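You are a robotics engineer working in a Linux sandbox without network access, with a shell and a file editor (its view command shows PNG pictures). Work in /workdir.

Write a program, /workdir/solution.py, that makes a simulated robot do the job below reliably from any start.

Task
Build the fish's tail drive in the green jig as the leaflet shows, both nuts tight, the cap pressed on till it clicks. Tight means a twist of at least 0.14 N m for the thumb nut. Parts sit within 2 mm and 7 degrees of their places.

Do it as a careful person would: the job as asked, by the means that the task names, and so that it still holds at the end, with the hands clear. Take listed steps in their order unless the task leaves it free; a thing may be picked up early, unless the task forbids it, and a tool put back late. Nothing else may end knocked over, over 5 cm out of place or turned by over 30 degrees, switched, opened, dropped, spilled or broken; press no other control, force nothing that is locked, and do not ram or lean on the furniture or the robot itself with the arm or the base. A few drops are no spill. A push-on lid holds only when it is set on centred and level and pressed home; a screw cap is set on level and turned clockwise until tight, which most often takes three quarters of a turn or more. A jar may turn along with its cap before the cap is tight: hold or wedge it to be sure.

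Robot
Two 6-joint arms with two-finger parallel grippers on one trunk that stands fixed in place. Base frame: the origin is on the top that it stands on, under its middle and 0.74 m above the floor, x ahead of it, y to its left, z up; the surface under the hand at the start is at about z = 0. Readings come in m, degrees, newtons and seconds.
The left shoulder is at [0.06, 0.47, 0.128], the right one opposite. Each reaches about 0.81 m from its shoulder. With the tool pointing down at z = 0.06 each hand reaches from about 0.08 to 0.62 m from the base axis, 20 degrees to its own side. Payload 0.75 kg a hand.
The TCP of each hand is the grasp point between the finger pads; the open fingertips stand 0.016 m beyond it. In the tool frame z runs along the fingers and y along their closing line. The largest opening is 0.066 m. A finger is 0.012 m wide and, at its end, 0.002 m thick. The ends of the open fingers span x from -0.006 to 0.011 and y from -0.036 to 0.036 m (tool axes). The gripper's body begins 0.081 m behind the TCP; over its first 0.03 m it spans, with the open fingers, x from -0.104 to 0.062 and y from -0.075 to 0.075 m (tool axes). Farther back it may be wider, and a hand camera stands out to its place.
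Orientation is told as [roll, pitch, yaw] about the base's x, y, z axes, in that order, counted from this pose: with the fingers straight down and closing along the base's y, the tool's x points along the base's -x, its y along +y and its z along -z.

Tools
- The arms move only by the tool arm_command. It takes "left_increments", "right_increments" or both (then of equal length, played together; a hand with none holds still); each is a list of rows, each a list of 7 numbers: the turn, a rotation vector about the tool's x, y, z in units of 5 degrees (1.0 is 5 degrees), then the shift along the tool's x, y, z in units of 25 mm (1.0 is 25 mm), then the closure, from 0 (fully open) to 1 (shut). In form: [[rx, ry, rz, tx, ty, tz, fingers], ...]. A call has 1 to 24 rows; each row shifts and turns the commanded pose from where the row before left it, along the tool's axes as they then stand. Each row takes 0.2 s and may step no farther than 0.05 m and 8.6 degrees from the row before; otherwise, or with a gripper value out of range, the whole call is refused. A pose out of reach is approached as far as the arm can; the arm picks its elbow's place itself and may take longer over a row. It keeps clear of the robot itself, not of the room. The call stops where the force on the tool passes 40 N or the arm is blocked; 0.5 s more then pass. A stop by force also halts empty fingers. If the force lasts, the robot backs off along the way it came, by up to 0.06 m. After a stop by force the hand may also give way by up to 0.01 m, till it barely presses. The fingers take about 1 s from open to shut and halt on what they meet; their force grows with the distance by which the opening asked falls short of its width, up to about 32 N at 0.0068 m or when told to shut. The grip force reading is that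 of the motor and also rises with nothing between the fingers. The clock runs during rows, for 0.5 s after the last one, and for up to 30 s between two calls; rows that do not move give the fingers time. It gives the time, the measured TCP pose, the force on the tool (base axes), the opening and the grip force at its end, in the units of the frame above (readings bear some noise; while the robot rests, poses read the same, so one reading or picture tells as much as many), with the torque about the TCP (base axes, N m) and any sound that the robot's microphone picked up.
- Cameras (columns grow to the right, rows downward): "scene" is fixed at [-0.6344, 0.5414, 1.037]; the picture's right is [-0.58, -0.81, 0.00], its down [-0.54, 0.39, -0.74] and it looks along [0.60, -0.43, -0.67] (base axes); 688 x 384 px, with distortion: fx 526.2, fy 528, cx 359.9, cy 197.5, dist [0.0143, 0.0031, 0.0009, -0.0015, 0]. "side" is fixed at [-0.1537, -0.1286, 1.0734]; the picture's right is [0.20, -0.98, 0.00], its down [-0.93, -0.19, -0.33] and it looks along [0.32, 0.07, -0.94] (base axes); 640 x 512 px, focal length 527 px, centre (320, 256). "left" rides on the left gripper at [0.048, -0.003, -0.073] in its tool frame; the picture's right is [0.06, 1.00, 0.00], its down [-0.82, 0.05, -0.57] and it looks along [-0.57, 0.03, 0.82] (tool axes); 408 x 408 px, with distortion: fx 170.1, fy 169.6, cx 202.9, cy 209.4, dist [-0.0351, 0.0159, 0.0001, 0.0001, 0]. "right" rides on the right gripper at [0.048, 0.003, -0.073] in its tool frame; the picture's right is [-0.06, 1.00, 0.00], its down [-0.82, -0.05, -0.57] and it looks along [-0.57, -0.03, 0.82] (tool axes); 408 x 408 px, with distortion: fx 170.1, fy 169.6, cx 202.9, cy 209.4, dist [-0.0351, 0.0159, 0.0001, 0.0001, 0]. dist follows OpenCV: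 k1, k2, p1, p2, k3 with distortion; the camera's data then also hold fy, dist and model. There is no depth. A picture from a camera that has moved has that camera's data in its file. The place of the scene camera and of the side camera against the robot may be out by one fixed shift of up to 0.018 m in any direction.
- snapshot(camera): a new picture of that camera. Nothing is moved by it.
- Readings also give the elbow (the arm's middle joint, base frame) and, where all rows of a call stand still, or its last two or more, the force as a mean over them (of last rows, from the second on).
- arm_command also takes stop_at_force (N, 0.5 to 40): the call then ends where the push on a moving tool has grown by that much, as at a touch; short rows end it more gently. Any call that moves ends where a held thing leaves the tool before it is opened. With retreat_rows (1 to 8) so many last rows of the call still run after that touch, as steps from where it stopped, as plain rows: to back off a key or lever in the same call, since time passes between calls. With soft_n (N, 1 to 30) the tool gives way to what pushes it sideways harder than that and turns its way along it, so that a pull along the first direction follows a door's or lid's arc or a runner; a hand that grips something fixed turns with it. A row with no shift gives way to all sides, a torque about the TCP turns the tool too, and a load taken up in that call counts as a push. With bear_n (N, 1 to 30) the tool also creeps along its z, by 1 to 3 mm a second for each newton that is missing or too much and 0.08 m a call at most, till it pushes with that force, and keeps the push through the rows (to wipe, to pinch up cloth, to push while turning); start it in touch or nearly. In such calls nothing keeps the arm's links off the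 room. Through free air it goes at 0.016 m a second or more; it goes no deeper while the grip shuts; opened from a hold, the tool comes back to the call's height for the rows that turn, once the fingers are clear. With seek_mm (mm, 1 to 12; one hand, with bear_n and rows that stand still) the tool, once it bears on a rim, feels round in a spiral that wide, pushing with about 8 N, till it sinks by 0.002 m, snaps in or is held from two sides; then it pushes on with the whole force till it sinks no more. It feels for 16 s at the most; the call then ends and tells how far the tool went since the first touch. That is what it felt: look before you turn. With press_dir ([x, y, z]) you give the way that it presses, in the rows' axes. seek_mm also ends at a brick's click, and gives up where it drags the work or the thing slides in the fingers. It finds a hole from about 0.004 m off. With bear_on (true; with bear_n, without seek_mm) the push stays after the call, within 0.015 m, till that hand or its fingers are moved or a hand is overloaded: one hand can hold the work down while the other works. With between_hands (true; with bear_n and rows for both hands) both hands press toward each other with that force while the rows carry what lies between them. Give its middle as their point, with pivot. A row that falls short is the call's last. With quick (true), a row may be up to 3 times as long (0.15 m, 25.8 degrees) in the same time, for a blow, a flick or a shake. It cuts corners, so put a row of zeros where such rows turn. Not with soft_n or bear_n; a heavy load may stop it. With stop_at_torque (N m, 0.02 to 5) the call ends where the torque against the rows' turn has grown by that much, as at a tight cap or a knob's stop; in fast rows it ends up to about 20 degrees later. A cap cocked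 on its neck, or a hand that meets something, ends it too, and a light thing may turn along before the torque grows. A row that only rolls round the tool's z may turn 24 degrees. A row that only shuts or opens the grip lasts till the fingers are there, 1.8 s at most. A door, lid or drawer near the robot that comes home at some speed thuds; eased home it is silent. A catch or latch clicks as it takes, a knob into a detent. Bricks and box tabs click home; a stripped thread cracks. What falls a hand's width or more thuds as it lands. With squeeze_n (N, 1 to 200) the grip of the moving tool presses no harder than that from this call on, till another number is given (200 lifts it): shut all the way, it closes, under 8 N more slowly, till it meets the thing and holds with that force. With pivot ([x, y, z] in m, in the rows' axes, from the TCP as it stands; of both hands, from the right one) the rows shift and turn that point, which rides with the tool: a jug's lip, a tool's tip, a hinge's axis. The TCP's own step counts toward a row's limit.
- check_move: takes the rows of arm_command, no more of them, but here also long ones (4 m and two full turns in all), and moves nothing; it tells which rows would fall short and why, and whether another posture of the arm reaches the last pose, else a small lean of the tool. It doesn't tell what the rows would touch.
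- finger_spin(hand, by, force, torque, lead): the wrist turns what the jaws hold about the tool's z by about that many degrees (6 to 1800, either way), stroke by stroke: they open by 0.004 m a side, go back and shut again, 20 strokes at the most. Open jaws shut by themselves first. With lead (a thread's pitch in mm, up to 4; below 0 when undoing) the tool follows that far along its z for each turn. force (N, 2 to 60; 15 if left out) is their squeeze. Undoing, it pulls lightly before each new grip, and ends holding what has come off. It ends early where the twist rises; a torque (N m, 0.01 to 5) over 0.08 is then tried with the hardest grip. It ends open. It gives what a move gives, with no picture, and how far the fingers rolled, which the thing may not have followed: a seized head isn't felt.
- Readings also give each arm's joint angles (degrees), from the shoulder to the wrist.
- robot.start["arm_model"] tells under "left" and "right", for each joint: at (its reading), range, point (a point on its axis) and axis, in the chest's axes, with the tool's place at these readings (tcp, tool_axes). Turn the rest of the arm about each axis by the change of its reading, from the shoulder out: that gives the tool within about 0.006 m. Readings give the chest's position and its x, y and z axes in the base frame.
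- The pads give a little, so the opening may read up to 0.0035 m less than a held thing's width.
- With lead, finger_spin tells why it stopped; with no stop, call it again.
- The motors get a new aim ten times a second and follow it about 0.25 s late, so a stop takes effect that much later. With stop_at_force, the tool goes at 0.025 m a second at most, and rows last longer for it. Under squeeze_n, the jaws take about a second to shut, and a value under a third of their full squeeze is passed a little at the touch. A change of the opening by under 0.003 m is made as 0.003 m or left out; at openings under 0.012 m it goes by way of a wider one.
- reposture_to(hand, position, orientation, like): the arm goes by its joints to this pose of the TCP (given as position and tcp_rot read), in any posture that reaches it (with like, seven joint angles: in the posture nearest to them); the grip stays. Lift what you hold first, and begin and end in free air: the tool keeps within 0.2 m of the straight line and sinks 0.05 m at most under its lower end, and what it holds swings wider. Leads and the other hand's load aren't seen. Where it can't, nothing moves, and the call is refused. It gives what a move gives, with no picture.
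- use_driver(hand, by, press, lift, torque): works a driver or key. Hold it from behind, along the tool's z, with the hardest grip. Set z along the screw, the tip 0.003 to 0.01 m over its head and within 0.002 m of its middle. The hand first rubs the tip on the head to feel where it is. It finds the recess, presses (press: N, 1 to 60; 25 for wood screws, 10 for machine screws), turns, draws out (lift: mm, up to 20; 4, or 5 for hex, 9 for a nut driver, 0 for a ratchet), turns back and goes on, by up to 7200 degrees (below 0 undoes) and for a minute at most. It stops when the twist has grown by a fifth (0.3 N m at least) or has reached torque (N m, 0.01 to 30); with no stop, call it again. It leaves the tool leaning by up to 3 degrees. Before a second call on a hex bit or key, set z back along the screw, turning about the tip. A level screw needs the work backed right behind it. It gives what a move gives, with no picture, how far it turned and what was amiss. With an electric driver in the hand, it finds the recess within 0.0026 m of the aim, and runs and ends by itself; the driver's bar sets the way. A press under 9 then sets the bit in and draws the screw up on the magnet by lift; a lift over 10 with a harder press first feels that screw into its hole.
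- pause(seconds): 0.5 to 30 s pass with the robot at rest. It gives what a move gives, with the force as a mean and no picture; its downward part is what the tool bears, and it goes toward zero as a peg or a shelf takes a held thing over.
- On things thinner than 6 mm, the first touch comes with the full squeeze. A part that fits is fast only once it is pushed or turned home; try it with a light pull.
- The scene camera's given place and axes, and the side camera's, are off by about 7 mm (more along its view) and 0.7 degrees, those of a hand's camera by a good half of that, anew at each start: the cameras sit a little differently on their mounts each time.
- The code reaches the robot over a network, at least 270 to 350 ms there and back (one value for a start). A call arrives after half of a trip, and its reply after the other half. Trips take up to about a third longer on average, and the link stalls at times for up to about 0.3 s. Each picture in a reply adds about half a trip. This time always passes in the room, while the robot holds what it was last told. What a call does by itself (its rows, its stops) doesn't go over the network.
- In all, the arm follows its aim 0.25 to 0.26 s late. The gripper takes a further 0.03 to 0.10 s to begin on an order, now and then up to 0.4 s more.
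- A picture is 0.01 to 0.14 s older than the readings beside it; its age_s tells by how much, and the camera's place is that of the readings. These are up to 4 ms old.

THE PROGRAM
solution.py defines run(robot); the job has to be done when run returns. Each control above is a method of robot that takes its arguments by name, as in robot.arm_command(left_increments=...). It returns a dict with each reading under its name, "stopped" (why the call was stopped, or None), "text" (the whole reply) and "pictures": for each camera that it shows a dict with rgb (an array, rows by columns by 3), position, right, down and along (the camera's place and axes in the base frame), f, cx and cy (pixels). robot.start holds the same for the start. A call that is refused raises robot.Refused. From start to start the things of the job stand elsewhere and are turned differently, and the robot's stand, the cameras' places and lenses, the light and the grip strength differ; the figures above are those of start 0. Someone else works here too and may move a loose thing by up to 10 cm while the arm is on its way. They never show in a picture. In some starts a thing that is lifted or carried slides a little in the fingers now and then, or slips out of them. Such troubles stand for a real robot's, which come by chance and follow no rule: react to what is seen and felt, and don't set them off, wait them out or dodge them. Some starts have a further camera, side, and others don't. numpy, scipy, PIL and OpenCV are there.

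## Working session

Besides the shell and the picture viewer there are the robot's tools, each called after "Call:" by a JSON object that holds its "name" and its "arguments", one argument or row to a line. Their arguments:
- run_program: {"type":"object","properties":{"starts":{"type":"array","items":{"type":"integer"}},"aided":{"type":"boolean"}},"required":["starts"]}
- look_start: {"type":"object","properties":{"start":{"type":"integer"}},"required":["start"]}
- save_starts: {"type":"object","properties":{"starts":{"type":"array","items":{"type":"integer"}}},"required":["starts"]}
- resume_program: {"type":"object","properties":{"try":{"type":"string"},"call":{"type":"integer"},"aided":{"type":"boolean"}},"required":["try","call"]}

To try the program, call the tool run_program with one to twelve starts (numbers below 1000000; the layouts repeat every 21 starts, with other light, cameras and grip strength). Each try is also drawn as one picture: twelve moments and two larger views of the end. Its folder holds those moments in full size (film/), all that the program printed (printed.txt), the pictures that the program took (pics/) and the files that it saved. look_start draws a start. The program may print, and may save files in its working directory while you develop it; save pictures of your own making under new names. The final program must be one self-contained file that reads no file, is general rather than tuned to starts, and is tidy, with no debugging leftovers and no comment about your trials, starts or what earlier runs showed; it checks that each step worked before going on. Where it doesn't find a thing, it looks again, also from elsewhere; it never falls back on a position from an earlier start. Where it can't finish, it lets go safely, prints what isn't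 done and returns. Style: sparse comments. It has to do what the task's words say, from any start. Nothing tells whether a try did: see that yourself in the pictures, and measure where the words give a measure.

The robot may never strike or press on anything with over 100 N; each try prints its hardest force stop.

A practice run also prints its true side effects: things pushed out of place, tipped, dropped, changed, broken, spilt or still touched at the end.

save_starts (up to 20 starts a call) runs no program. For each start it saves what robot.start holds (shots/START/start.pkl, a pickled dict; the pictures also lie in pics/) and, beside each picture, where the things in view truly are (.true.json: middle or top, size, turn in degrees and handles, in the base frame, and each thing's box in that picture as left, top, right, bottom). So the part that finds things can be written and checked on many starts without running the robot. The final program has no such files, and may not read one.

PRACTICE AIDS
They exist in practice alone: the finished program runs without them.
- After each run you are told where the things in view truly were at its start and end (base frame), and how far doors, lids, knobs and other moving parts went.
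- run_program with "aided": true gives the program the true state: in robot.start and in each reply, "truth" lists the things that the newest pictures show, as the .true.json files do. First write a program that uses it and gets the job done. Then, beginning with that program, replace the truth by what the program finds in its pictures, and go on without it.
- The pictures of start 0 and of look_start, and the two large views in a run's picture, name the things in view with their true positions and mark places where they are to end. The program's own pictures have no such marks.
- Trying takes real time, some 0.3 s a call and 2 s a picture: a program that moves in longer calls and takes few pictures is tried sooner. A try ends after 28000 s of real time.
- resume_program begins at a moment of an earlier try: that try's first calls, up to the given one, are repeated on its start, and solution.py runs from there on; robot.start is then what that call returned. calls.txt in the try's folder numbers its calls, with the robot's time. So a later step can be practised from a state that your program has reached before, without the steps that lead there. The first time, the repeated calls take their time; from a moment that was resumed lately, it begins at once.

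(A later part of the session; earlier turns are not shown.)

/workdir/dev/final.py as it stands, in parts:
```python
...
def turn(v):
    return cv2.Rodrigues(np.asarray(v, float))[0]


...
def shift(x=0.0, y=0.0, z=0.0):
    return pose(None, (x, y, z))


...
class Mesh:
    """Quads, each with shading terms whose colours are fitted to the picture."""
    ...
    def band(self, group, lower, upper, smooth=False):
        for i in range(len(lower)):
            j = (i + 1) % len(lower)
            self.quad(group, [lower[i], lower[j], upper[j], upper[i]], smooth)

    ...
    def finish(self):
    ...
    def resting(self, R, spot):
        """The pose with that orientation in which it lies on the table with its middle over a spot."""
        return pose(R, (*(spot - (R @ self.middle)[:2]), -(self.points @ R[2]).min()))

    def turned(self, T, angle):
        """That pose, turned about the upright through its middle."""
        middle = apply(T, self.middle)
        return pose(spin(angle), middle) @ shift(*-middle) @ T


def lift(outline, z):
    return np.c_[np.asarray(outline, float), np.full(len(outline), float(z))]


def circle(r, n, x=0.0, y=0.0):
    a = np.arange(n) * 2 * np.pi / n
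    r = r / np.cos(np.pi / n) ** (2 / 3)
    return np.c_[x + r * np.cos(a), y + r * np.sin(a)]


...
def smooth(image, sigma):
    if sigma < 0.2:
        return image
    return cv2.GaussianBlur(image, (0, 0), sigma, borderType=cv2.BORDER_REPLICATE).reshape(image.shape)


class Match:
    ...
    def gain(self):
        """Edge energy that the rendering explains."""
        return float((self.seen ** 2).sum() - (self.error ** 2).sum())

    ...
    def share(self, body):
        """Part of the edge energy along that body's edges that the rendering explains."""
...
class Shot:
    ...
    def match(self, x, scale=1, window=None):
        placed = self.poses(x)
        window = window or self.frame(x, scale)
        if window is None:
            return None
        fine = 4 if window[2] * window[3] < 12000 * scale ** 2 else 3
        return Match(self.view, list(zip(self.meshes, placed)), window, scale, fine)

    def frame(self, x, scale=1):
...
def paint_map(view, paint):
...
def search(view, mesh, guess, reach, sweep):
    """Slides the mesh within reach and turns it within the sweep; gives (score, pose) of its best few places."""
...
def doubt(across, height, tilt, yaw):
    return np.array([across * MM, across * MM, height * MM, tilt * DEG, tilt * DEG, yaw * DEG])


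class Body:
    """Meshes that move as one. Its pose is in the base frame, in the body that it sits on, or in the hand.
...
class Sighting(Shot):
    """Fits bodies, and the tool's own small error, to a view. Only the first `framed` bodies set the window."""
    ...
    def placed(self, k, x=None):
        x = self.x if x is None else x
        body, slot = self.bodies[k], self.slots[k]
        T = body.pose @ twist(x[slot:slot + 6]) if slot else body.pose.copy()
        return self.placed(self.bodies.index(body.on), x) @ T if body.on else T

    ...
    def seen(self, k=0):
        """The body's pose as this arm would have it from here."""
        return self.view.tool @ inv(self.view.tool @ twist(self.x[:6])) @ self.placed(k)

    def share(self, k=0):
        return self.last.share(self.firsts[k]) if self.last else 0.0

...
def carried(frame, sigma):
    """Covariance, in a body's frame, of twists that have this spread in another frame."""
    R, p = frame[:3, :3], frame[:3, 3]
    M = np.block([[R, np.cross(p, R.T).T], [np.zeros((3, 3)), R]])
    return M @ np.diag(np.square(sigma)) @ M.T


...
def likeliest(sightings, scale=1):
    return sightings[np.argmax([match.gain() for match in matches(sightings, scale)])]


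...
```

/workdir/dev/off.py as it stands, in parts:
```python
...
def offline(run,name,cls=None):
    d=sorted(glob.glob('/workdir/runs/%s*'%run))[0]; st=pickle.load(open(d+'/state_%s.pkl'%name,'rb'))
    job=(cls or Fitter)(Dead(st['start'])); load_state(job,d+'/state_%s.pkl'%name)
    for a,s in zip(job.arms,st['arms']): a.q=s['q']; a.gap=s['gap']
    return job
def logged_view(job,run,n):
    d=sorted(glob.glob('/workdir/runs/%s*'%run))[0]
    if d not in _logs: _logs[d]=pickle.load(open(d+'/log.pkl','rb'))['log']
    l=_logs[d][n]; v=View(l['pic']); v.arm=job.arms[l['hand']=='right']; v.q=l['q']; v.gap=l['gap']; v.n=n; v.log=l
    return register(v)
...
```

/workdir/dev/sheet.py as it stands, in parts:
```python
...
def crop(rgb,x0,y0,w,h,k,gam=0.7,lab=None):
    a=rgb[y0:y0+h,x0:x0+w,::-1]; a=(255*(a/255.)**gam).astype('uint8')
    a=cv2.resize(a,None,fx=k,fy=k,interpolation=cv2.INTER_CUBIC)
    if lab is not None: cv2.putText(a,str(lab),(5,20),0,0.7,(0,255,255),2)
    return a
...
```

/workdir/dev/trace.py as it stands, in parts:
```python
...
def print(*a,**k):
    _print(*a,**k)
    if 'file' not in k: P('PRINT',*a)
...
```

```bash
cd /workdir; cat dev/off.py dev/ov.py dev/topple.py dev/driver.py; grep -n "nut" runs/072_start283/trace.txt | sed -n 1,80p | cut -c1-200
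```

```text
# offline job from a saved state
exec(open('/workdir/dev/harness.py').read())
class Dead:
    Refused=KeyError
    def __init__(s,start): s.start=start
    def check_move(s,**k): return {'text':''}
def offline(run,name,cls=None):
    d=sorted(glob.glob('/workdir/runs/%s*'%run))[0]; st=pickle.load(open(d+'/state_%s.pkl'%name,'rb'))
    job=(cls or Fitter)(Dead(st['start'])); load_state(job,d+'/state_%s.pkl'%name)
    for a,s in zip(job.arms,st['arms']): a.q=s['q']; a.gap=s['gap']
    return job
def logged_view(job,run,n):
    d=sorted(glob.glob('/workdir/runs/%s*'%run))[0]
    if d not in _logs: _logs[d]=pickle.load(open(d+'/log.pkl','rb'))['log']
    l=_logs[d][n]; v=View(l['pic']); v.arm=job.arms[l['hand']=='right']; v.q=l['q']; v.gap=l['gap']; v.n=n; v.log=l
    return register(v)
_logs={}
import sys,glob,cv2,numpy as np,pickle
# ov.py run x0 y0 w h k n... : raw crop (top) and overlay (bottom)
RUN=sorted(glob.glob('/workdir/runs/%s*'%sys.argv[1]))[0]; x0,y0,w,h=map(int,sys.argv[2:6]); k=float(sys.argv[6]); ns=list(map(int,sys.argv[7:]))
exec(open('/workdir/dev/lib.py').read())
L=pickle.load(open(RUN+'/log.pkl','rb'))['log']; top=[];bot=[]
for n in ns:
    a=crop(View(L[n]['pic']).rgb.clip(0,255),x0,y0,w,h,k,0.6,n); top.append(a)
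    o=cv2.imread(RUN+'/ov_%03d.jpg'%n)
    bot.append(np.zeros_like(a) if o is None else cv2.resize(o[2*y0:2*(y0+h),2*x0:2*(x0+w)],a.shape[1::-1],interpolation=cv2.INTER_CUBIC))
cv2.imwrite('/workdir/v/a.jpg',np.vstack([np.hstack(top),np.hstack(bot)]))
exec(open('/workdir/dev/trace.py').read())
def topple(job,todo):
    ins=job.insert; plan=job.plan; rng=np.random.default_rng(int(job.rig.robot.start['left_position'][0]*1e5))
    def myplan(name):
        if name not in todo or name not in job.things: return plan(name)
        job.seating=lambda *a,**k:(0,0)
        try: o=[g for arm in job.arms for l in (32*DEG,-32*DEG) for g in job.grasps(arm,name,l) if job.allowed(g.arm,job.things[name]@g.hold)]
        finally: del job.seating
        if not o: todo.remove(name); P('NO LEANED GRASP',name); return plan(name)
        return min(o,key=cost_of)
    def insert(arm):
        name,grip=arm.load
        if name not in todo: return ins(arm)
        todo.remove(name)
        swung=np.arctan2(grip[0,2],-grip[2,2]); sp=job.space(arm,arm.gap+.012).alone()
        rest=MESH[kind(name)].resting(DOWN@turn([0,-np.sign(swung)*LEAN,0])@grip[:3,:3],np.zeros(2))
        o=[]
        for T in job.free_places(name,rest):
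            T=shift(z=.006)@T
            c=strain(sp,T@inv(grip),.5)
            if c<2.5 and job.allowed(arm,T@inv(grip)): o.append(T)
            if len(o)>5: break
        if not o: P('NO PLACE',name); return ins(arm)
        T=o[rng.integers(len(o))]; P('TOPPLE',name,pz(T))
        job.space(arm).go(shift(z=.025)@T@inv(grip)); arm.straight(T@inv(grip),.03,False)
        job.release(arm); job.things[name]=level(T); job.things[name][2,3]=0; job.loosed=arm
        raise Trouble('toppled')
    job.insert=insert; job.plan=myplan
exec(open('/workdir/dev/trace.py').read())
def run(robot):
    job=Fitter(Spy(robot))
    guarded(job,job.build)
146:[411] ==== install nut 1 t=794 cpu 119 mem 400
147:[474]  loose nut 1 pic 81 share 0.78 moved [ 0.5  1.2 -0.1  0.   0.   1. ] [ 148.3 -177.5   -0.1] yaw 1.0 tilt 0.0 TRUTH [ 146. -179.] yaw 49 tilt 0 z [ 0. 16.]
148:[478]  loose nut 1 pic 82 share 0.72 moved [-0.3 -0.6  0.5  0.   0.   0.7] [ 148.  -178.1    0.5] yaw 1.7 tilt 0.0 TRUTH [ 146. -179.] yaw 49 tilt 0 z [ 0. 16.]
149:[480]  loose nut 1 pic 83 share 0.77 moved [ 0.2  0.3  0.3  0.   0.  -0.3] [ 148.2 -177.8    0.8] yaw 1.4 tilt 0.0 TRUTH [ 146. -179.] yaw 49 tilt 0 z [ 0. 16.]
150:[484]  held nut 1 pic 84 share 0.82 change [-0.   0.1 -0.   0.2  0.7 -0.6 -0.3] gap 19.9 TRUTH [ 146. -179.] yaw 49 tilt 0 z [24. 40.]
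151:[486] TOPPLE nut 1 [ 315.1 -116.5   14.5] yaw 179.0 tilt 70.7
153:[495] ==== install nut 1 t=890 cpu 121 mem 400
154:[495]  HUNT nut 1
155:[499]  HUNTED nut 1 [ 300.4 -118.8    0. ] yaw 0.0 tilt 0.0 TRUTH [ 300. -120.] yaw -90 tilt 90 z [-4. 23.]
156:[499] PRINT the nut 1 fell beside its seat; trying again
157:[499] ==== install nut 1 t=899 cpu 121 mem 400
158:[499]  EXAMINE nut 1
159:[503]  loose nut 1 pic 87 share 0.57 moved [   8.9   -1.8   10.4 -126.6    1.9  125.9] [ 309.3 -120.6   10.4] yaw 178.1 tilt 90.3 TRUTH [ 300. -120.] yaw -90 tilt 90 z [-4. 23.]
160:[509]  loose nut 1 pic 88 share 0.67 moved [ 0.7 -1.3 -1.1 -1.2  0.6 -0.3] [ 310.4 -119.3    9.7] yaw 179.3 tilt 90.9 TRUTH [ 300. -120.] yaw -90 tilt 90 z [-4. 23.]
161:[513]  loose nut 1 pic 89 share 0.41 moved [ 0.   0.3 -0.6  0.8  1.1 -0.2] [ 311.  -119.7    9.7] yaw 178.5 tilt 91.9 TRUTH [ 300. -120.] yaw -90 tilt 90 z [-4. 23.]
162:[517]  held nut 1 pic 90 share 0.55 change [ 1.2  0.1  0.1  0.  -1.  -0.1 -0.5] gap 18.5 TRUTH [ 299. -120.] yaw -92 tilt 90 z [21. 48.]
165:[524] PRINT the nut 1 has to be taken anew; trying again
166:[525] ==== install nut 1 t=962 cpu 124 mem 400
167:[525]  EXAMINE nut 1
168:[531]  loose nut 1 pic 91 share 0.77 moved [  -3.2   -1.5   -0.4   -0.    -0.  -102.3] [251.3  24.5  -0.4] yaw -0.2 tilt 0.0 TRUTH [248.  25.] yaw 148 tilt 0 z [ 0. 16.]
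169:[536]  loose nut 1 pic 92 share 0.85 moved [-0.   0.5 -0.1  0.   0.  -2.4] [251.3  25.   -0.5] yaw -2.5 tilt 0.0 TRUTH [248.  25.] yaw 148 tilt 0 z [ 0. 16.]
170:[540]  loose nut 1 pic 93 share 0.76 moved [ 0.3 -0.3 -0.2  0.   0.   0.4] [251.6  24.7  -0.6] yaw -2.1 tilt 0.0 TRUTH [248.  25.] yaw 148 tilt 0 z [ 0. 16.]
171:[544]  held nut 1 pic 94 share 0.79 change [-0.   0.1 -0.1 -0.1 -0.1 -0.7  0.7] gap 19.9 TRUTH [248.  26.] yaw 149 tilt 0 z [24. 40.]
173:[548]  works nut 1 pic 95 shares [0.41 0.69 0.76 0.74] tool [ 0.1 -0.8  0.4 -0.5 -0.2 -0.2] first [-0.1  0.   0.   0.1  0.3 -0.4 -0.3] off [ 1.1 -0.8 16.7  0.5 -0.1 30.3]
178:[556]  works nut 1 pic 96 shares [0.47 0.65 0.72 0.78] tool [-0.6  0.   0.   0.2  0.  -0.1] first [-0.1  0.1 -0.1  0.   0.1 -0.2 -0.8] off [ 0.3  1.2  0.  -0.8  0.7 29.3]
181:[562]  seated nut 1 pic 97 shares [0.82 0.78 0.72 0.82] tool [-0.7 -0.  -0.2  0.1  0.3  0. ] col 0.95 off [-0.2  0.1  0.7 -0.5  0.1 29.6] TRUTH [165.  71.] yaw 92 tilt 0 z [51. 67.]
182:[562]  CHECK nut 1 0.0 TRUTH [165.  71.] yaw 92 tilt 0 z [51. 67.]
183:[562] STATE nut1 call 562 t=1042
184:[562] ==== tighten nut 1 t=1042 cpu 130 mem 400
185:[566]  seated nut 1 pic 98 shares [0.78 0.8  0.82 0.  ] tool [ 0.2 -0.7  0.2 -0.4  0.1 -0.1] col 0.96 off [ 0.   0.4  0.4 -1.1  0.  -0.4] TRUTH [165.  71.] yaw 92 tilt 0 z [51. 67.]
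190:[600]    ?? MOVED nut [165.  71.  59.] [165.  71.  55.] tilt 1
200:[688]  seated nut 1 pic 99 shares [0.84 0.76 0.72 0.83] tool [-0.7 -0.3 -0.2  0.   0.5  0. ] col 0.95 off [-0.1  0.1 -5.1 -0.4  0.1 -0.2] TRUTH [166.  71.] yaw 87 tilt 0 z [45. 61.]
201:[688]  CHECK nut 1 0.0 TRUTH [166.  71.] yaw 87 tilt 0 z [45. 61.]
203:[688] ==== install nut 2 t=1244 cpu 134 mem 400
208:[711]  loose nut 2 pic 100 share 0.82 moved [ 1.3  0.5 -0.   0.   0.   0.1] [  36.4 -341.1   -0. ] yaw 0.1 tilt 0.0 TRUTH [  35. -343.] yaw 173 tilt 0 z [ 0. 16.]
209:[715]  loose nut 2 pic 101 share 0.84 moved [-0.  -0.2  0.4  0.   0.   0.9] [  36.4 -341.3    0.4] yaw 1.0 tilt 0.0 TRUTH [  35. -343.] yaw 173 tilt 0 z [ 0. 16.]
210:[719]  held nut 2 pic 102 share 0.87 change [ 0.1  0.5  0.3 -0.7 -0.1  0.2 -0.5] gap 18.9 TRUTH [  36. -342.] yaw -177 tilt 1 z [24. 41.]
211:[721] TOPPLE nut 2 [ 351.6 -213.4   14.4] yaw 96.2 tilt 69.3
213:[729] ==== install nut 2 t=1300 cpu 136 mem 400
214:[729]  HUNT nut 2
215:[734]  HUNTED nut 2 [ 340.9 -201.7    0. ] yaw 0.0 tilt 0.0 TRUTH [ 340. -204.] yaw 6 tilt 90 z [-4. 23.]
216:[734] PRINT the nut 2 fell beside its seat; trying again
217:[734] ==== install nut 2 t=1314 cpu 137 mem 400
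218:[734]  EXAMINE nut 2
219:[739]  loose nut 2 pic 105 share 0.33 moved [-0.6 -0.9  0.1  0.   0.   2.4] [ 340.3 -202.6    0.1] yaw 2.4 tilt 0.0 TRUTH [ 340. -204.] yaw 6 tilt 90 z [-4. 23.]
220:[743]  loose nut 2 pic 106 share 0.24 moved [ 1.4 -0.8 -0.2  0.   0.  -0.1] [ 341.8 -203.3   -0.1] yaw 2.3 tilt 0.0 TRUTH [ 340. -204.] yaw 6 tilt 90 z [-4. 23.]
221:[747]  loose nut 2 pic 107 share 0.16 moved [-0.3  0.4 -0.2  0.   0.  -2.1] [ 341.4 -202.9   -0.3] yaw 0.2 tilt 0.0 TRUTH [ 340. -204.] yaw 6 tilt 90 z [-4. 23.]
222:[749]  loose nut 2 pic 108 share 0.12 moved [ 0.2  0.  -0.3  0.   0.   0.7] [ 341.6 -202.9   -0.6] yaw 0.9 tilt 0.0 TRUTH [ 340. -204.] yaw 6 tilt 90 z [-4. 23.]
223:[751]  loose nut 2 pic 109 share 0.16 moved [-0.2 -0.4 -0.2  0.   0.  -0.5] [ 341.4 -203.3   -0.7] yaw 0.4 tilt 0.0 TRUTH [ 340. -204.] yaw 6 tilt 90 z [-4. 23.]
224:[753]  loose nut 2 pic 110 share 0.16 moved [ 0.2  0.  -0.1  0.   0.  -0.2] [ 341.6 -203.2   -0.8] yaw 0.2 tilt 0.0 TRUTH [ 340. -204.] yaw 6 tilt 90 z [-4. 23.]
225:[757]  held nut 2 pic 111 share 0.14 change [ 0.4  1.3  0.8  3.7 -0.9 -0.1 -4.7] gap 18.9 TRUTH [ 340. -201.] yaw -13 tilt 92 z [19. 47.]
227:[762]  works nut 2 pic 112 shares [0.16 0.69 0.82 0.58] tool [-0.5  0.1  0.6  0.1  0.2  0. ] first [ 0.1  0.8  0.4 -0.2  0.  -0.8  4.7] off [-1.   0.2 14.1 -0.1 -0.2 89.5]
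232:[766]  works nut 2 pic 113 shares [0.14 0.68 0.8  0.64] tool [-0.6  0.3  0.5  0.2  0.1  0.1] first [ 0.1  0.3  0.1  0.2  0.  -0.6  2.5] off [ 0.3 -0.3 13.8  0.4  0.5 89.6]
238:[772]  works nut 2 pic 114 shares [0.15 0.67 0.85 0.6 ] tool [-0.4  0.3  0.7  0.2  0.1  0.1] first [ 0.1  0.2  0.1  0.5 -0.1 -0.6  1.3] off [-1.5 -0.3 12.1  0.7  0.7 89.6]
244:[778]  works nut 2 pic 115 shares [0.2  0.69 0.83 0.39] tool [-0.6  0.4  0.8  0.3  0.1  0.1] first [ 0.1  0.2  0.2  0.4 -0.1  0.6 -1.1] off [-3.1 -0.2 12.3  0.6  0.5 90.6]
250:[784]  works nut 2 pic 116 shares [0.17 0.67 0.82 0.58] tool [-0.3  0.4  0.7  0.3  0.1  0.1] first [ 0.   0.  -0.   0.5 -0.1 -0.5 -0.4] off [-0.5 -0.3 12.9  0.7  0.8 89.6]
258:[794]  works nut 2 pic 117 shares [0.16 0.6  0.82 0.77] tool [-0.4 -0.1  0.9  0.1  0.   0.1] first [ 0.1  0.7  0.4  0.7 -0.2 -0.1  2. ] off [ 0.5  9.2  2.6  1.   0.6 89.3]
261:[796]  works nut 2 pic 118 shares [0.17 0.61 0.83 0.71] tool [-0.5 -0.1  1.  -0.   0.   0.1] first [-0.   0.1 -0.   0.4 -0.1 -0.5  1.4] off [ 0.6  9.1  2.4  1.4  0.2 88.7]
264:[802]  seated nut 2 pic 119 shares [0.27 0.8  0.8  0.81] tool [ 0.2 -0.  -0.1  0.1 -0.1  0.1] col 0.00 off [ 0.5  4.   9.1  6.   0.1 85.9] TRUTH [256. -91.] yaw -8 tilt 180 z [ 0. 16.]
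265:[806]  seated nut 2 pic 120 shares [0.17 0.77 0.83 0.64] tool [-1.2  0.3  0.8  0.2  0.5  0.1] col 0.00 off [ 0.9 -1.4  3.1  1.1  7.3 89.6] TRUTH [256. -91.] yaw -8 tilt 180 z [ 0. 16.]
266:[806]  CHECK nut 2 None TRUTH [256. -91.] yaw -8 tilt 180 z [ 0. 16.]
267:[806]  HUNT nut 2
268:[810]  HUNTED nut 2 [256.8 -89.4   0. ] yaw 0.0 tilt 0.0 TRUTH [256. -91.] yaw -8 tilt 180 z [ 0. 16.]
269:[810] PRINT the nut 2 fell beside its seat; trying again
270:[810] ==== install nut 2 t=1506 cpu 159 mem 406
271:[810]  EXAMINE nut 2
272:[814]  loose nut 2 pic 123 share 0.65 moved [ 0.8 -1.9 -1.5  0.   0.  -0.6] [257.7 -91.3  -1.5] yaw -0.6 tilt 0.0 TRUTH [256. -91.] yaw -8 tilt 180 z [ 0. 16.]
273:[819]  loose nut 2 pic 124 share 0.53 moved [-0.2  0.3 -0.8  0.   0.   0.1] [257.4 -91.   -2.4] yaw -0.5 tilt 0.0 TRUTH [256. -91.] yaw -8 tilt 180 z [ 0. 16.]
274:[823]  loose nut 2 pic 125 share 0.39 moved [ 0.   0.5 -1.3  0.   0.   0.9] [257.5 -90.6  -3.7] yaw 0.4 tilt 0.0 TRUTH [256. -91.] yaw -8 tilt 180 z [ 0. 16.]
275:[825]  loose nut 2 pic 126 share 0.35 moved [ 0.5  0.5 -0.7  0.   0.   0.1] [258.  -90.1  -4.5] yaw 0.5 tilt 0.0 TRUTH [256. -91.] yaw -8 tilt 180 z [ 0. 16.]
276:[829]  held nut 2 pic 127 share 0.56 change [ 0.8  0.8  0.9  0.4 -0.5  0.1  2.5] gap 18.5 TRUTH [257. -90.] yaw 2 tilt 180 z [23. 40.]
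278:[833]  works nut 2 pic 128 shares [0.25 0.71 0.78 0.84] tool [-0.3  0.2  0.4  0.2  0.1  0.1] first [-0.2 -0.1 -0.2 -0.6  0.6 -1.4  0.8] off [ -0.8   0.9  16.3  -0.7  -0.5 118.5]
281:[837]  works nut 2 pic 129 shares [0.31 0.69 0.77 0.71] tool [-0.5 -0.3  0.5 -0.1  0.1  0.1] first [ 0.1  0.1  0.1  0.1 -0.2 -0.3 -0.1] off [ -1.7   0.9   1.1   0.5   0.5 119.9]
284:[843]  seated nut 2 pic 130 shares [-0.05  0.79  0.79  0.79] tool [ 0.2  0.2  0.6  0.  -0.2  0.1] col 0.67 off [  0.1   0.   -0.1   0.2   0.3 120.1] TRUTH [165. -71.] yaw 21 tilt 180 z [45. 61.]
285:[847]  seated nut 2 pic 131 shares [0.52 0.74 0.75 0.53] tool [-1.4  0.1  0.5  0.3  0.5  0.1] col 0.76 off [ -0.1  -0.1  -2.9  -0.6  -0.3 121.5] TRUTH [165. -71.] yaw 21 tilt 180 z [45. 61.]
286:[847]  CHECK nut 2 0.0 TRUTH [165. -71.] yaw 21 tilt 180 z [45. 61.]
287:[847] STATE nut2 call 847 t=1586
288:[847] ==== tighten nut 2 t=1586 cpu 169 mem 409
289:[851]  seated nut 2 pic 132 shares [0.57 0.61 0.83 0.58] tool [-0.9  0.2  1.7  0.4 -0.   0.3] col 0.81 off [ 0.2 -0.  -4.3 -0.3 -0.3 -1.5] TRUTH [165. -71.] yaw 21 tilt 180 z [45. 61.]
290:[855] PRINT the fingers did not close on nut 2; trying again
```

```bash
cd /workdir; cat src/l_plan.py; cat src/e_search.py
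```

```text
# ---------------------------------------------------------------- grasps

PAD = 3.4 * MM
# The most that the hand can lean with its fingertips at the table.
LEAN = 38 * DEG
# What it costs to set a part down on the way and take it anew.
DETOUR = 12.0
Grasp = namedtuple('Grasp', 'cost arm hold width')


class Part:
    """How a part is held and where it goes, in mm and degrees.

    seat: x, y, z, turn in the chassis; tips: x, z of the fingertips in the part; entry: height over the seat at which
    it begins to slide on; drop: height from which it may be let go; over: how far something else reaches past the
    entry; ends: half its length, if it has to enter at both ends; alike: the turn that leaves it the same; jaws: how
    far they may be turned from across the chassis; length: its size, if it can be lifted by its ends; waist: x, z
    and width of a round place by which it is taken once it has tumbled, and how far the fingertips reach past that.
    """

    def __init__(self, seat, tips, width, entry, drop, over=0, ends=0, alike=360, flats=True, jaws=90, teeth=0,
                 pad=PAD, length=0, waist=()):
        self.seat = flat(*np.array(seat[:3]) * MM, seat[3] * DEG)
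        self.tips = np.array([tips[0], 0, tips[1]]) * MM
        self.width, self.entry, self.drop, self.over = np.array([width, entry, drop, over]) * MM
        self.ends, self.length, self.alike, self.jaws = ends * MM, length * MM, alike * DEG, jaws * DEG
        self.flats, self.teeth, self.pad, self.waist = flats, teeth, pad, np.array(waist) * MM

    def hold(self, yaw, lean):
        """The tool's pose in the part."""
        tips = self.tips + 5 * MM * abs(np.sin(lean)) * UP
        return pose(spin(yaw) @ DOWN @ turn([0, lean, 0]), tips) @ shift(-self.pad, 0, -TIP)

    def holds(self, lean):
        """All such poses, each with the part's width between the jaws."""
        found = [(self.hold(yaw, lean), self.width) for yaw in np.arange(0, 359, 180 if self.flats else 15) * DEG]
        if self.length:
            found += [(shift(-self.tips[0]) @ self.hold(yaw, lean), self.length) for yaw in (np.pi / 2, -np.pi / 2)]
        return found

    def waist_holds(self, T, lean, yaw=0.0):
        """The same for a part that has tumbled into that pose, with the hand leaning toward its top."""
        x, z, width, depth = self.waist
        headings = [np.arctan2(T[1, 2], T[0, 2])] if T[2, 2] > -0.95 else yaw + np.arange(0, 360, 30) * DEG
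        found = []
        for toward, side in itertools.product(headings, {x, -x}):
            place = apply(T, (side, 0, z))
            reach = min(depth, (place[2] - MM - 5 * MM * abs(np.sin(lean))) / np.cos(lean))
            R = spin(toward + np.pi * (lean < 0)) @ DOWN @ turn([0, lean, 0])
            found.append((inv(T) @ pose(R, place) @ shift(-PAD, 0, reach - TIP), width))
        return found


PARTS = {
    'chassis': Part((0, 0, 0, 0), (0, 2), 52, 5.5, 3, ends=75),
    'crown': Part((-12.5, 0, 4, 0), (0, 7.5), 10.5, 12.2, 10, alike=15, flats=False, jaws=35, teeth=28,
                  waist=(0, 2, 28, 4.5)),
    'motor': Part((-40.9, 0, 4, 0), (-4.9, 3), 20, 7.7, 5, ends=15, length=38.3),
    'middle': Part((7.5, 0, 11.7, 0), (0, 7.5), 10.5, 12, 10, alike=15, flats=False, jaws=35, teeth=32,
                   waist=(0, 2, 32, 4.5)),
    'sector': Part((34.5, 0, 19.3, 0), (0, 8), 12.6, 9.4, 7, flats=False, waist=(0, 12, 12.6, 4)),
    'bridge': Part((0, 0, 28.9, 0), (0, 0), 24, 18, 5, over=6, ends=71),
    'nut 1': Part((-71.1, 0, 40.8, 0), (0, 5), 21, 6.1, 3.6, alike=15, flats=False, pad=0, waist=(0, 10, 21, 4.5)),
    'nut 2': Part((71.1, 0, 40.8, 0), (0, 5), 21, 6.1, 3.6, alike=15, flats=False, pad=0, waist=(0, 10, 21, 4.5)),
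    'arm': Part((34.5, 0, 37, 90), (0, 1.5), 16, 6.7, 4.2, over=9, alike=180, waist=(37, 17, 4.3, 4)),
    'cap': Part((34.5, 0, 47, 0), (0, 4), 14, 6, 3.5, alike=15, flats=False, waist=(0, 6.5, 14, 3)),
    'fin': Part((34.5, 0, 45.5, 90), (0, 88), 3, 14, 7, ends=37, alike=180, waist=(37, 3.5, 11, 2.3)),
}
GEARS = ('crown', 'middle', 'sector')
SWINGING = ('sector', 'arm', 'cap', 'fin')


def opening(width):
    return min(max(width + 0.02, 0.03), OPEN)


def aslant(hold):
    """Whether a part is held from its side."""
    return tumbled(hold @ pose(DOWN))


def seatable(name, hold, width):
    if name == 'fin':
        return tilt_of(hold @ pose(DOWN)) < 60 * DEG
    return width == PARTS[name].width and not aslant(hold)


def righted(name, grip):
    """How a held part is set on the table: as nearly upright as the hand can lean, or flat if it cannot stand."""
    if not aslant(grip):
        return np.eye(4)
    swung = np.arctan2(grip[0, 2], -grip[2, 2])
    lean = np.clip(swung - np.sign(swung) * 92 * DEG * (name == 'fin'), -LEAN, LEAN)
    return MESH[kind(name)].resting(DOWN @ turn([0, lean, 0]) @ grip[:3, :3], np.zeros(2))


def settled(T):
    """The pose that a part takes when it is let go in this one."""
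    return flat(*T[:2, 3], 0, yaw_of(T)) if 5 * DEG < tilt_of(T) < 65 * DEG else T


def strain(space, T, spare=1):
    """How awkward that pose is for the arm; infinite where it will not do, with that much room to spare."""
    chain = space.arm.chain
    wrist = chain.wrist(T)
    slack, out = chain.span - norm(wrist), norm(wrist[:2])
    q = space.arm.joints(T) if slack > 0.009 + 0.003 * spare and out > 0.15 + 0.005 * spare else None
    higher = None if q is None else space.arm.joints(shift(z=0.05) @ T, q)
    if higher is None or abs(q[5]) > (172 - 2 * spare) * DEG or chain.span - norm(wrist + 0.07 * UP) < 0.009 * spare:
        return np.inf
    clearance = min(space.clearance(q), space.clearance(higher), space.clearance((q + higher) / 2))
    if clearance < 0.0005 + 0.0025 * spare:
        return np.inf
    return (3 * max(1 - clearance / 0.02, 0) ** 2 + 3 * max(1 - slack / 0.07, 0) ** 2 + max(1 - (out - 0.155) / 0.04, 0)
            + 0.05 * q[5] ** 2 + max(abs(q[5]) / DEG - 155, 0) ** 2 / 100 + 0.5 * out)


class Planner(Finder):
    """Chooses the arm and the grasp for each part."""

    def __init__(self, robot):
        super().__init__(robot)
        self.built, self.swing, self.spoilt, self.higher = {}, 0.0, [], 0.0
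        self.origin, self.loosed, self.fin_home = None, None, None

    def nest(self, jig):
        """The chassis's place in the jig, with its motor end on the left of someone who reads the leaflet."""
        ahead = self.things['leaflet'][:3, 3] - jig[:3, 3]
        return jig @ flat(0, 0, 0.01, np.pi * (jig[:3, 0] @ np.cross(UP, ahead) > 0))

    def place(self, name):
        """A part's seat in the chassis."""
        return PARTS[name].seat @ flat(0, 0, 0, self.swing * (name in SWINGING))

    def seat(self, name):
        return (self.things['chassis'] if self.built else self.nest(self.things['jig'])) @ self.place(name)

    def work_space(self, arm, name):
        return self.space(arm, PARTS[name].width + 0.012, ['jig', name, *self.built]).alone()

    def seating(self, space, name, hold, spare=1):
        """Strain and turn of the easiest way to set a part, held so, on its seat."""
        part, seat, options = PARTS[name], self.seat(name), [(np.inf, 0.0)]
        for yaw in np.arange(0, 359 * DEG, part.alike):
            T = seat @ flat(0, 0, 0, yaw) @ hold
            if abs(wrap(heading(T) - yaw_of(seat), np.pi)) <= part.jaws + (1 - spare) * 5 * DEG + 1e-6:
                options.append((strain(space, T, spare), yaw))
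        return min(options)

    def grasps(self, arm, name, lean):
        part, T, spaces = PARTS[name], self.things[name], {}
        there, seating = self.work_space(arm, name), None
        holds = part.holds(lean)
        if tumbled(T):
            # Only with its front edge below does a finger clear the fin's bar.
            holds = [hold for way in (-1, 1)[:1 + (name != 'fin')]
                     for hold in part.waist_holds(T, way * (LEAN - abs(lean)))] * bool(lean >= 0)
        for hold, width in holds:
            if width not in spaces:
                spaces[width] = self.space(arm, opening(width), [name, self.support(name)]).alone()
            tried = sum(cost for other, bad, cost in self.spoilt
                        if other is arm and norm(untwist(inv(bad) @ T @ hold) * [9, 9, 9, 1, 1, 1]) < 0.11)
            cost = strain(spaces[width], T @ hold) + tried + (lean / (20 * DEG)) ** 2
            if cost < np.inf:
                if seating is None or part.alike > 90 * DEG:
                    seating = self.seating(there, name, hold)[0] if seatable(name, hold, width) else np.inf
                yield Grasp(cost + min(seating, DETOUR), arm, hold, width)

    def allowed(self, arm, goal):
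        """Close to its post or to the arm's own foot, only the robot can tell whether the hand may go there."""
        toward = min(-goal[:2, 3], arm.chain.base[:2] - goal[:2, 3], key=norm)
        crowded = norm((self.rig.other(arm).tool - goal)[:2, 3]) < 0.25
        if norm(toward) > 0.25 or crowded or arm.reaches(shift(*2.5 * MM * toward / norm(toward)) @ goal):
            return True
        self.spoilt.append([arm, goal, np.inf])
        return False

    def plan(self, name):
        """The best grasp for a loose part."""
        best = Grasp(np.inf, None, None, 0.0)
        for lean in np.array([0, 8, 16, 24, 32]) * DEG:
            if best.cost > 0.5 + (lean / (20 * DEG)) ** 2:
                options = [grasp for arm in self.arms for way in {lean, -lean} for grasp in self.grasps(arm, name, way)]
                best = next((grasp for grasp in sorted(options, key=cost_of)
                             if grasp.cost < best.cost and self.allowed(grasp.arm, self.things[name] @ grasp.hold)), best)
        return best

    def free_places(self, name, rest):
        """Poses on the table, each that one shifted and turned, at which a part lies clear of all else."""
        others = KDTree(np.concatenate(self.clouds([name]))[:, :2])
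        for x, y, yaw in np.random.default_rng(0).uniform((0, -0.5, 0), (0.5, 0.5, 2 * np.pi), (4000, 3)):
            outline = apply(flat(x, y, 0, yaw) @ rest, MESH[kind(name)].cloud)
            if self.area.find_simplex(outline[outline[:, 2] < 0.01, :2]).min() >= 0 \
                    and others.query(outline[:, :2], distance_upper_bound=0.025)[0].min() == np.inf:
                yield flat(x, y, 0, yaw) @ rest

    def berth(self, arm):
        """Where to set the held part down so that it can be taken well: where it came from, or some free place."""
        name, grip = arm.load
        space = self.space(arm, arm.gap + 0.012, [SUPPORTS.get(name)]).alone()

        def effort(T):
            return strain(space, T @ inv(grip), 0.5)

        turns = [0] if aslant(grip) else np.arange(0, 359 * DEG, PARTS[name].alike)
        back = min((self.origin @ flat(0, 0, 0, yaw) for yaw in turns), key=effort)
        options = []
        for T in itertools.chain([back] * (name != 'fin' and not aslant(grip)), self.free_places(name, righted(name, grip))):
            if (cost := effort(T)) < np.inf and self.allowed(arm, T @ inv(grip)):
                self.things[name] = settled(T)
                options.append((cost + self.plan(name).cost, T))
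                if min(options, key=cost_of)[0] < 2 + 0.1 * len(options) + 5 * (T is back) + DETOUR * (tilt_of(T) > 95 * DEG):
                    break
        return min(options, key=cost_of, default=(0, back))[1]


# ---------------------------------------------------------------- search by colour

# Limits of warmth, greenness and lightness against the table; each rises over its first and falls over its last pair.
PAINTS = {
    'green': ((-0.3, -0.2, 0.25, 0.4), (0.08, 0.2, 8, 9), (-9, -8, 8, 9)),
    'grey': ((0.04, 0.1, 0.26, 0.36), (-0.14, -0.1, 0.02, 0.05), (-2.4, -2.0, -0.15, 0.0)),
    'white': ((0.1, 0.2, 0.4, 0.5), (-0.08, -0.05, 0.06, 0.09), (-0.9, -0.45, 8, 9)),
    'steel': ((0.02, 0.08, 0.35, 0.5), (-0.14, -0.1, 0.04, 0.08), (-1.6, -1.2, 8, 9)),
    'red': ((0.2, 0.45, 8, 9), (-9, -8, -0.22, -0.1), (-9, -8, 8, 9)),
    'blue': ((-9, -8, -0.35, -0.12), (-9, -8, 0.03, 0.08), (-9, -8, 8, 9)),
    'brass': ((0.25, 0.55, 8, 9), (0.06, 0.14, 8, 9), (-9, -8, 8, 9)),
    'wood': ((0.3, 0.5, 1.0, 1.25), (-0.07, -0.02, 0.09, 0.14), (-9, -8, 8, 9)),
    'table': ((-0.16, -0.08, 0.07, 0.12), (-0.08, -0.04, 0.04, 0.08), (-1.1, -0.7, 8, 9)),
    'orange': ((0.65, 0.95, 8, 9), (-0.3, -0.22, 8, 9), (-9, -8, 8, 9)),
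}
GLOSSY = ('steel', 'brass', 'orange')


def tones(rgb):
    r, g, b = np.moveaxis(np.log(np.maximum(rgb, 0) + 8), -1, 0)
    return np.stack([r - b, g - (r + b) / 2, g], -1)


def table_tone(views):
    """The commonest pale tone on the working area."""
    samples = []
    for view in views:
        v, u = np.mgrid[4:view.h:4, 4:view.w:4].reshape(2, -1)
        rays = view.rays(u, v)
        spot = view.pose[:3, 3] - rays * view.pose[2, 3] / np.minimum(rays[:, 2:], -1e-3)
        tone = tones(smooth(view.rgb, 1.5)[v, u])
        samples.append(tone[(np.abs(spot[:, 0] - 0.18) < 0.18) & (np.abs(spot[:, 1]) < 0.42)
                            & (tone[:, 2] > 4.1) & (tone[:, 0] < 0.12) & (np.abs(tone[:, 1] - 0.03) < 0.08)])
    samples = np.concatenate(samples)
    middle = np.median(samples, 0)
    for _ in range(3):
        middle = np.median(samples[np.abs(samples[:, 0] - middle[0]) < 0.04], 0)
    return middle


def paint_map(view, paint):
    if paint not in view.maps:
        tone = tones(smooth(view.rgb, 0.6)) - view.table
        found = np.prod([np.interp(tone[..., i], limits, (0, 1, 1, 0)) for i, limits in enumerate(PAINTS[paint])], 0)
        if paint in GLOSSY:
            found = np.maximum(found, (view.rgb[..., 0] > 238) & (tone[..., 2] > 0.2))
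        view.maps[paint] = found.astype(np.float32)
    return view.maps[paint]


class Plan:
    """A view turned to look straight down, so that a level at the given height is true to scale."""

    def __init__(self, view, centre, height, reach, step):
        self.step, self.height, self.size = step, height, int(2 * reach / step) + 1
        self.corner = np.array([centre[0] - reach, centre[1] + reach])
        eye = view.pose[:3, 3]
        self.camera = inv(pose(np.diag([1.0, -1.0, -1.0]), eye))
        self.f = (eye[2] - height) / step
        self.cx, self.cy = (eye[0] - self.corner[0]) / step, (self.corner[1] - eye[1]) / step
        v, u = np.mgrid[:self.size, :self.size]
        local = apply(inv(view.pose), self.place(u, v))
        self.lookup = np.where(local[..., 2:] > 0.01, view.project(local), -9).clip(-9, 9999).astype(np.float32)
        self.view, self.maps = view, {}
        self.valid = self.warp(view.free)

    def place(self, u, v):
        return np.stack([self.corner[0] + u * self.step, self.corner[1] - v * self.step, 0 * u + self.height], -1)

    def warp(self, image):
        return cv2.remap(image, self.lookup, None, cv2.INTER_LINEAR)

    def paint(self, paint):
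        if paint not in self.maps:
            self.maps[paint] = self.warp(paint_map(self.view, paint) * self.view.free)
        return self.maps[paint]

    def score(self, mesh, T, reach):
        """Best likeness of the mesh's coloured outline when slid by up to reach, and the pose there."""
        local = apply(self.camera @ T, mesh.points)
        uv = local[:, :2] / np.maximum(local[:, 2:], 0.02) * self.f + [self.cx, self.cy]
        n = int(reach / self.step) + 1
        (x0, y0), (x1, y1) = np.maximum(uv.min(0) - 4, n).astype(int), np.minimum(uv.max(0) + 5, self.size - n).astype(int)
        if min(x1 - x0, y1 - y0) < 4:
            return -1.0, T
        index, _ = raster(self, apply(self.camera @ T, mesh.faces), (x0, y0, x1 - x0, y1 - y0), 1)
        cut = np.s_[y0 - n:y1 + n, x0 - n:x1 + n]
        total = weights = 0
        for paint in np.unique(mesh.paints):
            inside = np.r_[False, mesh.paints == paint][index].astype(np.float32)
            if paint not in PAINTS or inside.sum() < 3:
                continue
            around = cv2.dilate(inside, np.ones((7, 7), np.uint8)) - inside
            (a, seen_a), (b, seen_b) = ([cv2.matchTemplate(image[cut], mask, cv2.TM_CCORR) / (mask.sum() + 1e-3)
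                                         for image in (self.paint(paint), self.valid)] for mask in (inside, around))
            weight = inside.sum() ** 0.25
            total = total + weight * (a / np.maximum(seen_a, 0.7) - b / np.maximum(seen_b, 0.3))
            weights += weight
        if not weights:
            return -1.0, T
        _, best, _, (u, v) = cv2.minMaxLoc(total / weights)
        return best, shift((u - n) * self.step, (n - v) * self.step) @ T


def search(view, mesh, guess, reach, sweep):
    """Slides the mesh within reach and turns it within the sweep; gives (score, pose) of its best few places."""
    points, middle, eye = apply(guess, mesh.points), apply(guess, mesh.middle), view.pose[:3, 3]
    size = 2 * np.linalg.norm(points[:, :2] - middle[:2], axis=1).max()
    step = max(size / 65, 0.6 * norm(eye - middle) / view.f)
    height = np.median(points[:, 2]) if size < 0.06 else points[:, 2].min() + 0.005
    shadow = eye + (points - eye) * (eye[2] - height) / np.maximum(eye[2] - points[:, 2:], 0.03)
    span = min(np.linalg.norm(shadow[:, :2] - middle[:2], axis=1).max() * 1.3, 0.35)
    plan = Plan(view, middle[:2], height, span + 2 * reach + 8 * step, step)
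    count = int(np.ceil(sweep / (12 * DEG)))
    turns = (np.arange(count) - (count - 1) / 2) * sweep / count if count else [0.0]
    found = []
    for score, T in best_first(plan.score(mesh, mesh.turned(guess, a), reach) for a in turns):
        if len(found) < 2 and all(abs(yaw_of(T @ inv(other))) > 40 * DEG for _, other in found):
            for angle in (6 * DEG, 3 * DEG, 1.5 * DEG) if count else (0.0,):
                score, T = best_first(plan.score(mesh, mesh.turned(T, a), 4 * step) for a in {0.0, angle, -angle})[0]
            found.append((score, T))
    return best_first(found)


def painted(view, meshes):
    """The view reduced to the meshes' paints; fits to it converge from far off."""
    plain = copy.copy(view)
    plain.rgb = np.zeros_like(view.rgb)
    for i, paint in enumerate(sorted({p for mesh in meshes for p in mesh.paints.tolist()} & set(PAINTS))):
        plain.rgb[..., i % 3] += 100 * paint_map(view, paint) * view.free
    return plain
```

```bash
cd /workdir; export OMP_NUM_THREADS=1 OPENBLAS_NUM_THREADS=1; cat > dev/n1.py <<'E'
exec(open('/workdir/dev/off.py').read())
import sys
RUN=sys.argv[1]; job=offline(RUN,sys.argv[2])
tiles=[]
for n in map(int,sys.argv[3:]):
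    v=logged_view(job,RUN,n)
    m=paint_map(v,'brass')*v.free
    m=smooth(m,6); m[:100]=0; m[:,:120]=0; m[:,290:]=0
    _,_,_,(u,w)=cv2.minMaxLoc(m)
    tiles.append(crop(v.rgb.clip(0,255),u-35,w-35,70,70,4,0.7,n))
while len(tiles)%4: tiles.append(tiles[0]*0)
cv2.imwrite('/workdir/v/a.jpg',np.vstack([np.hstack(tiles[i:i+4]) for i in range(0,len(tiles),4)]))
E
python dev/n1.py 072_start283 tight1 84 87 88 89 90 105 107 111 123 125 127 102
```

```text
(no output)
```

View /workdir/v/a.jpg

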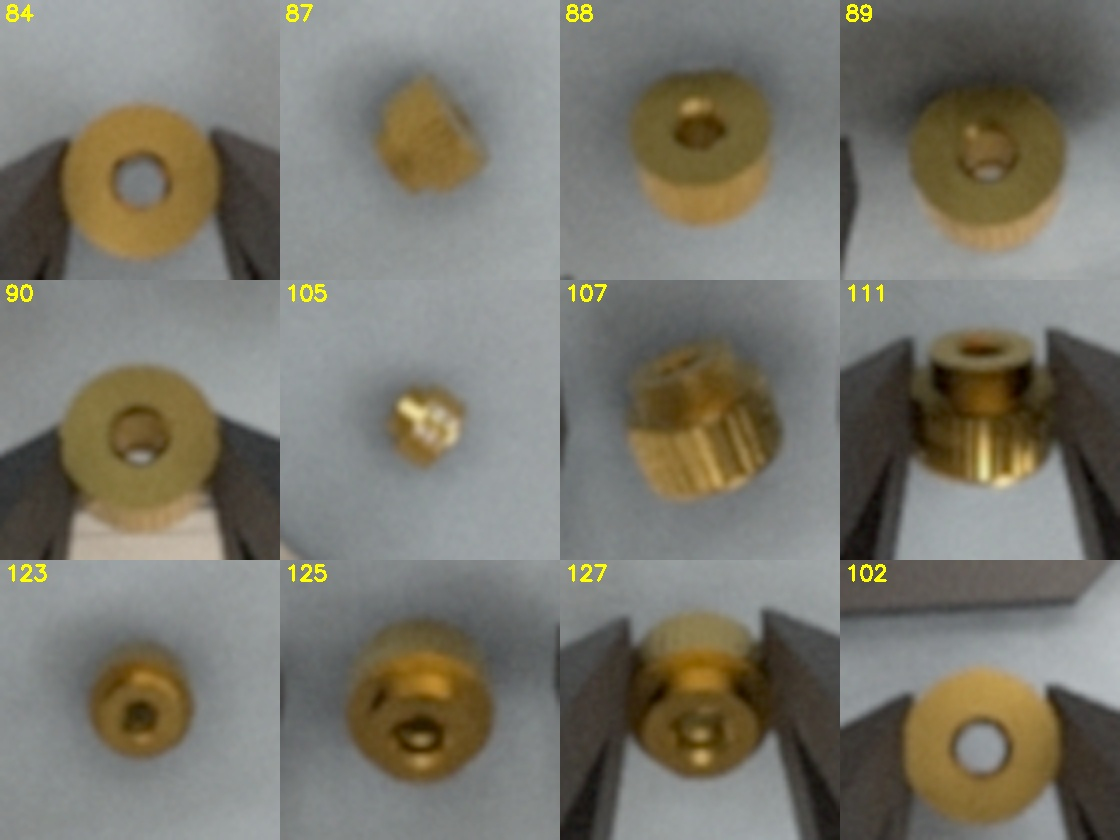

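```bash
cd /workdir; export OMP_NUM_THREADS=1 OPENBLAS_NUM_THREADS=1; cat > dev/n2.py <<'E'
exec(open('/workdir/dev/off.py').read())
def nutm(rc,hc,rb=3.25,rs=4.1,R=10.55,H=15.8):
    m = Mesh('brass')
    def loop(r,z): return lift(circle(r,24),z)
    prof=[('end',rs,0),('collar',rc,0),('under',rc,hc),('knurl',R,hc),('top',R,H),('sink',rs,H),('bore',rb,H-0.9),('lead',rb,0.9),(None,rs,0)]
    for (g,r0,z0),(_,r1,z1) in zip(prof,prof[1:]):
        m.paint='none' if g in('sink','bore','lead') else 'brass'
        m.band(g,loop(r0,z0),loop(r1,z1),True)
    return m.finish()
RUN='072_start283'; job=offline(RUN,'tight1')
cases={87:(300,-120,90,-90),88:(300,-120,90,-90),89:(300,-120,90,-90),106:(340,-204,90,6),107:(340,-204,90,6),123:(256,-91,180,0),124:(256,-91,180,0),125:(256,-91,180,0),100:(35,-343,0,0),101:(35,-343,0,0),82:(146,-179,0,0)}
def best_fit(v,mesh,x,y,tilt):
    ss=[]
    T0=mesh.resting(turn([0,tilt*DEG,0]),np.array([x,y])*MM)
    gs=[search(v,mesh,mesh.turned(T0,a),0.014,0)[0][1] for a in (np.arange(0,360,30)*DEG if tilt==90 else [0])]
    for T in gs:
        b=Body(mesh,T,carried(inv(T)@shift(*T[:3,3]),doubt(3,1,1,10)))
        ss.append(Sighting(v,[b],1,doubt(.1,.1,.2,.1),(),(2,1)))
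    return likeliest(ss)
V={n:logged_view(job,RUN,n) for n in cases}
m0=nutm(7.4,5.8)
P0={n:best_fit(V[n],m0,*c[:3]) for n,c in cases.items()}
for n in cases: print(n,round(P0[n].share(),2),np.round(P0[n].seen()[:3,3]*1e3,1),np.round(P0[n].seen()[:3,2],2))
def score(mesh):
    o=[]
    for n in cases:
        T=P0[n].placed(0); b=Body(mesh,T,carried(inv(T)@shift(*T[:3,3]),doubt(3,1,1,10)))
        s=Sighting(V[n],[b],1,doubt(.1,.1,.2,.1),(),(1,))
        w=P0[n].frame(P0[n].x); m=s.match(s.x,1,w); o.append(m.gain()/P0[n].match(P0[n].x,1,w).gain())
    return np.array(o)
print('old',np.round(score(MESH['nut']),2))
for rc in (6.8,7.4,8,8.4):
    for hc in (4.3,5,5.8,6.6):
        s=score(nutm(rc,hc)); print(rc,hc,np.round(s,2),round(s.mean(),3))
E
python dev/n2.py
```

```text
87 0.6 [ 309.5 -120.1   10.6] [-1.   -0.01  0.  ]
88 0.67 [ 309.9 -119.1   10.2] [-1.    0.   -0.02]
89 0.32 [ 307.4 -120.    10.2] [-1.    0.05  0.  ]
106 0.16 [ 342.6 -212.6   10.6] [-0.05  1.   -0.  ]
107 0.19 [ 342.4 -211.9   10.3] [-0.05  1.   -0.  ]
123 0.73 [258.3 -90.   15.6] [-0.01 -0.01 -1.  ]
124 0.66 [258.4 -90.1  15.8] [-0.01 -0.   -1.  ]
125 0.5 [258.2 -90.   15.6] [-0.01  0.   -1.  ]
100 0.5 [  36.6 -341.2   -0.2] [-0. -0.  1.]
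101 0.75 [  36.6 -341.4    0.4] [-0.01  0.01  1.  ]
82 0.7 [ 148.  -178.1    0.5] [-0.  0.  1.]
old [1.   1.02 1.01 0.78 0.74 0.25 0.3  0.22 1.7  1.15 1.02]
6.8 4.3 [0.97 1.   1.02 1.1  0.87 0.93 0.95 0.81 1.01 1.   1.  ] 0.97
6.8 5 [1.01 1.01 1.02 1.16 0.96 0.94 0.82 0.88 1.01 1.   1.  ] 0.983
6.8 5.8 [0.99 1.   1.   1.   0.96 0.93 0.86 0.93 1.01 1.   1.  ] 0.971
6.8 6.6 [0.89 0.98 0.99 0.84 0.85 0.91 0.9  0.91 1.01 1.   1.  ] 0.935
7.4 4.3 [1.   1.   1.02 1.13 0.9  1.03 1.   0.97 1.01 1.   1.  ] 1.005
7.4 5 [1.04 1.01 1.02 1.19 0.99 1.03 1.   1.01 1.01 1.   1.  ] 1.027
7.4 5.8 [1.   1.   1.   1.01 1.   1.   1.   1.   1.01 1.   1.  ] 1.002
7.4 6.6 [0.9  0.99 0.99 0.83 0.87 0.99 0.96 0.92 1.01 1.   1.  ] 0.951
8 4.3 [1.   1.   1.02 1.1  0.86 1.04 0.96 0.94 1.01 1.   1.  ] 0.994
8 5 [1.03 1.02 1.02 1.14 0.95 1.03 0.95 0.91 1.01 1.   1.  ] 1.006
8 5.8 [0.98 1.01 1.   0.94 0.98 1.01 0.88 0.84 1.01 1.   1.  ] 0.97
8 6.6 [0.89 0.99 0.99 0.79 0.85 0.96 0.77 0.79 1.01 1.   1.  ] 0.911
8.4 4.3 [1.   1.02 1.02 1.06 0.83 1.   0.79 0.74 1.01 1.   1.  ] 0.952
8.4 5 [1.02 1.02 1.02 1.08 0.92 0.98 0.72 0.63 1.01 1.   1.  ] 0.946
8.4 5.8 [0.96 1.02 1.   0.89 0.96 0.92 0.64 0.65 1.01 1.   1.  ] 0.913
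8.4 6.6 [0.86 0.99 0.99 0.76 0.84 0.82 0.59 0.67 1.01 1.   1.  ] 0.867
```

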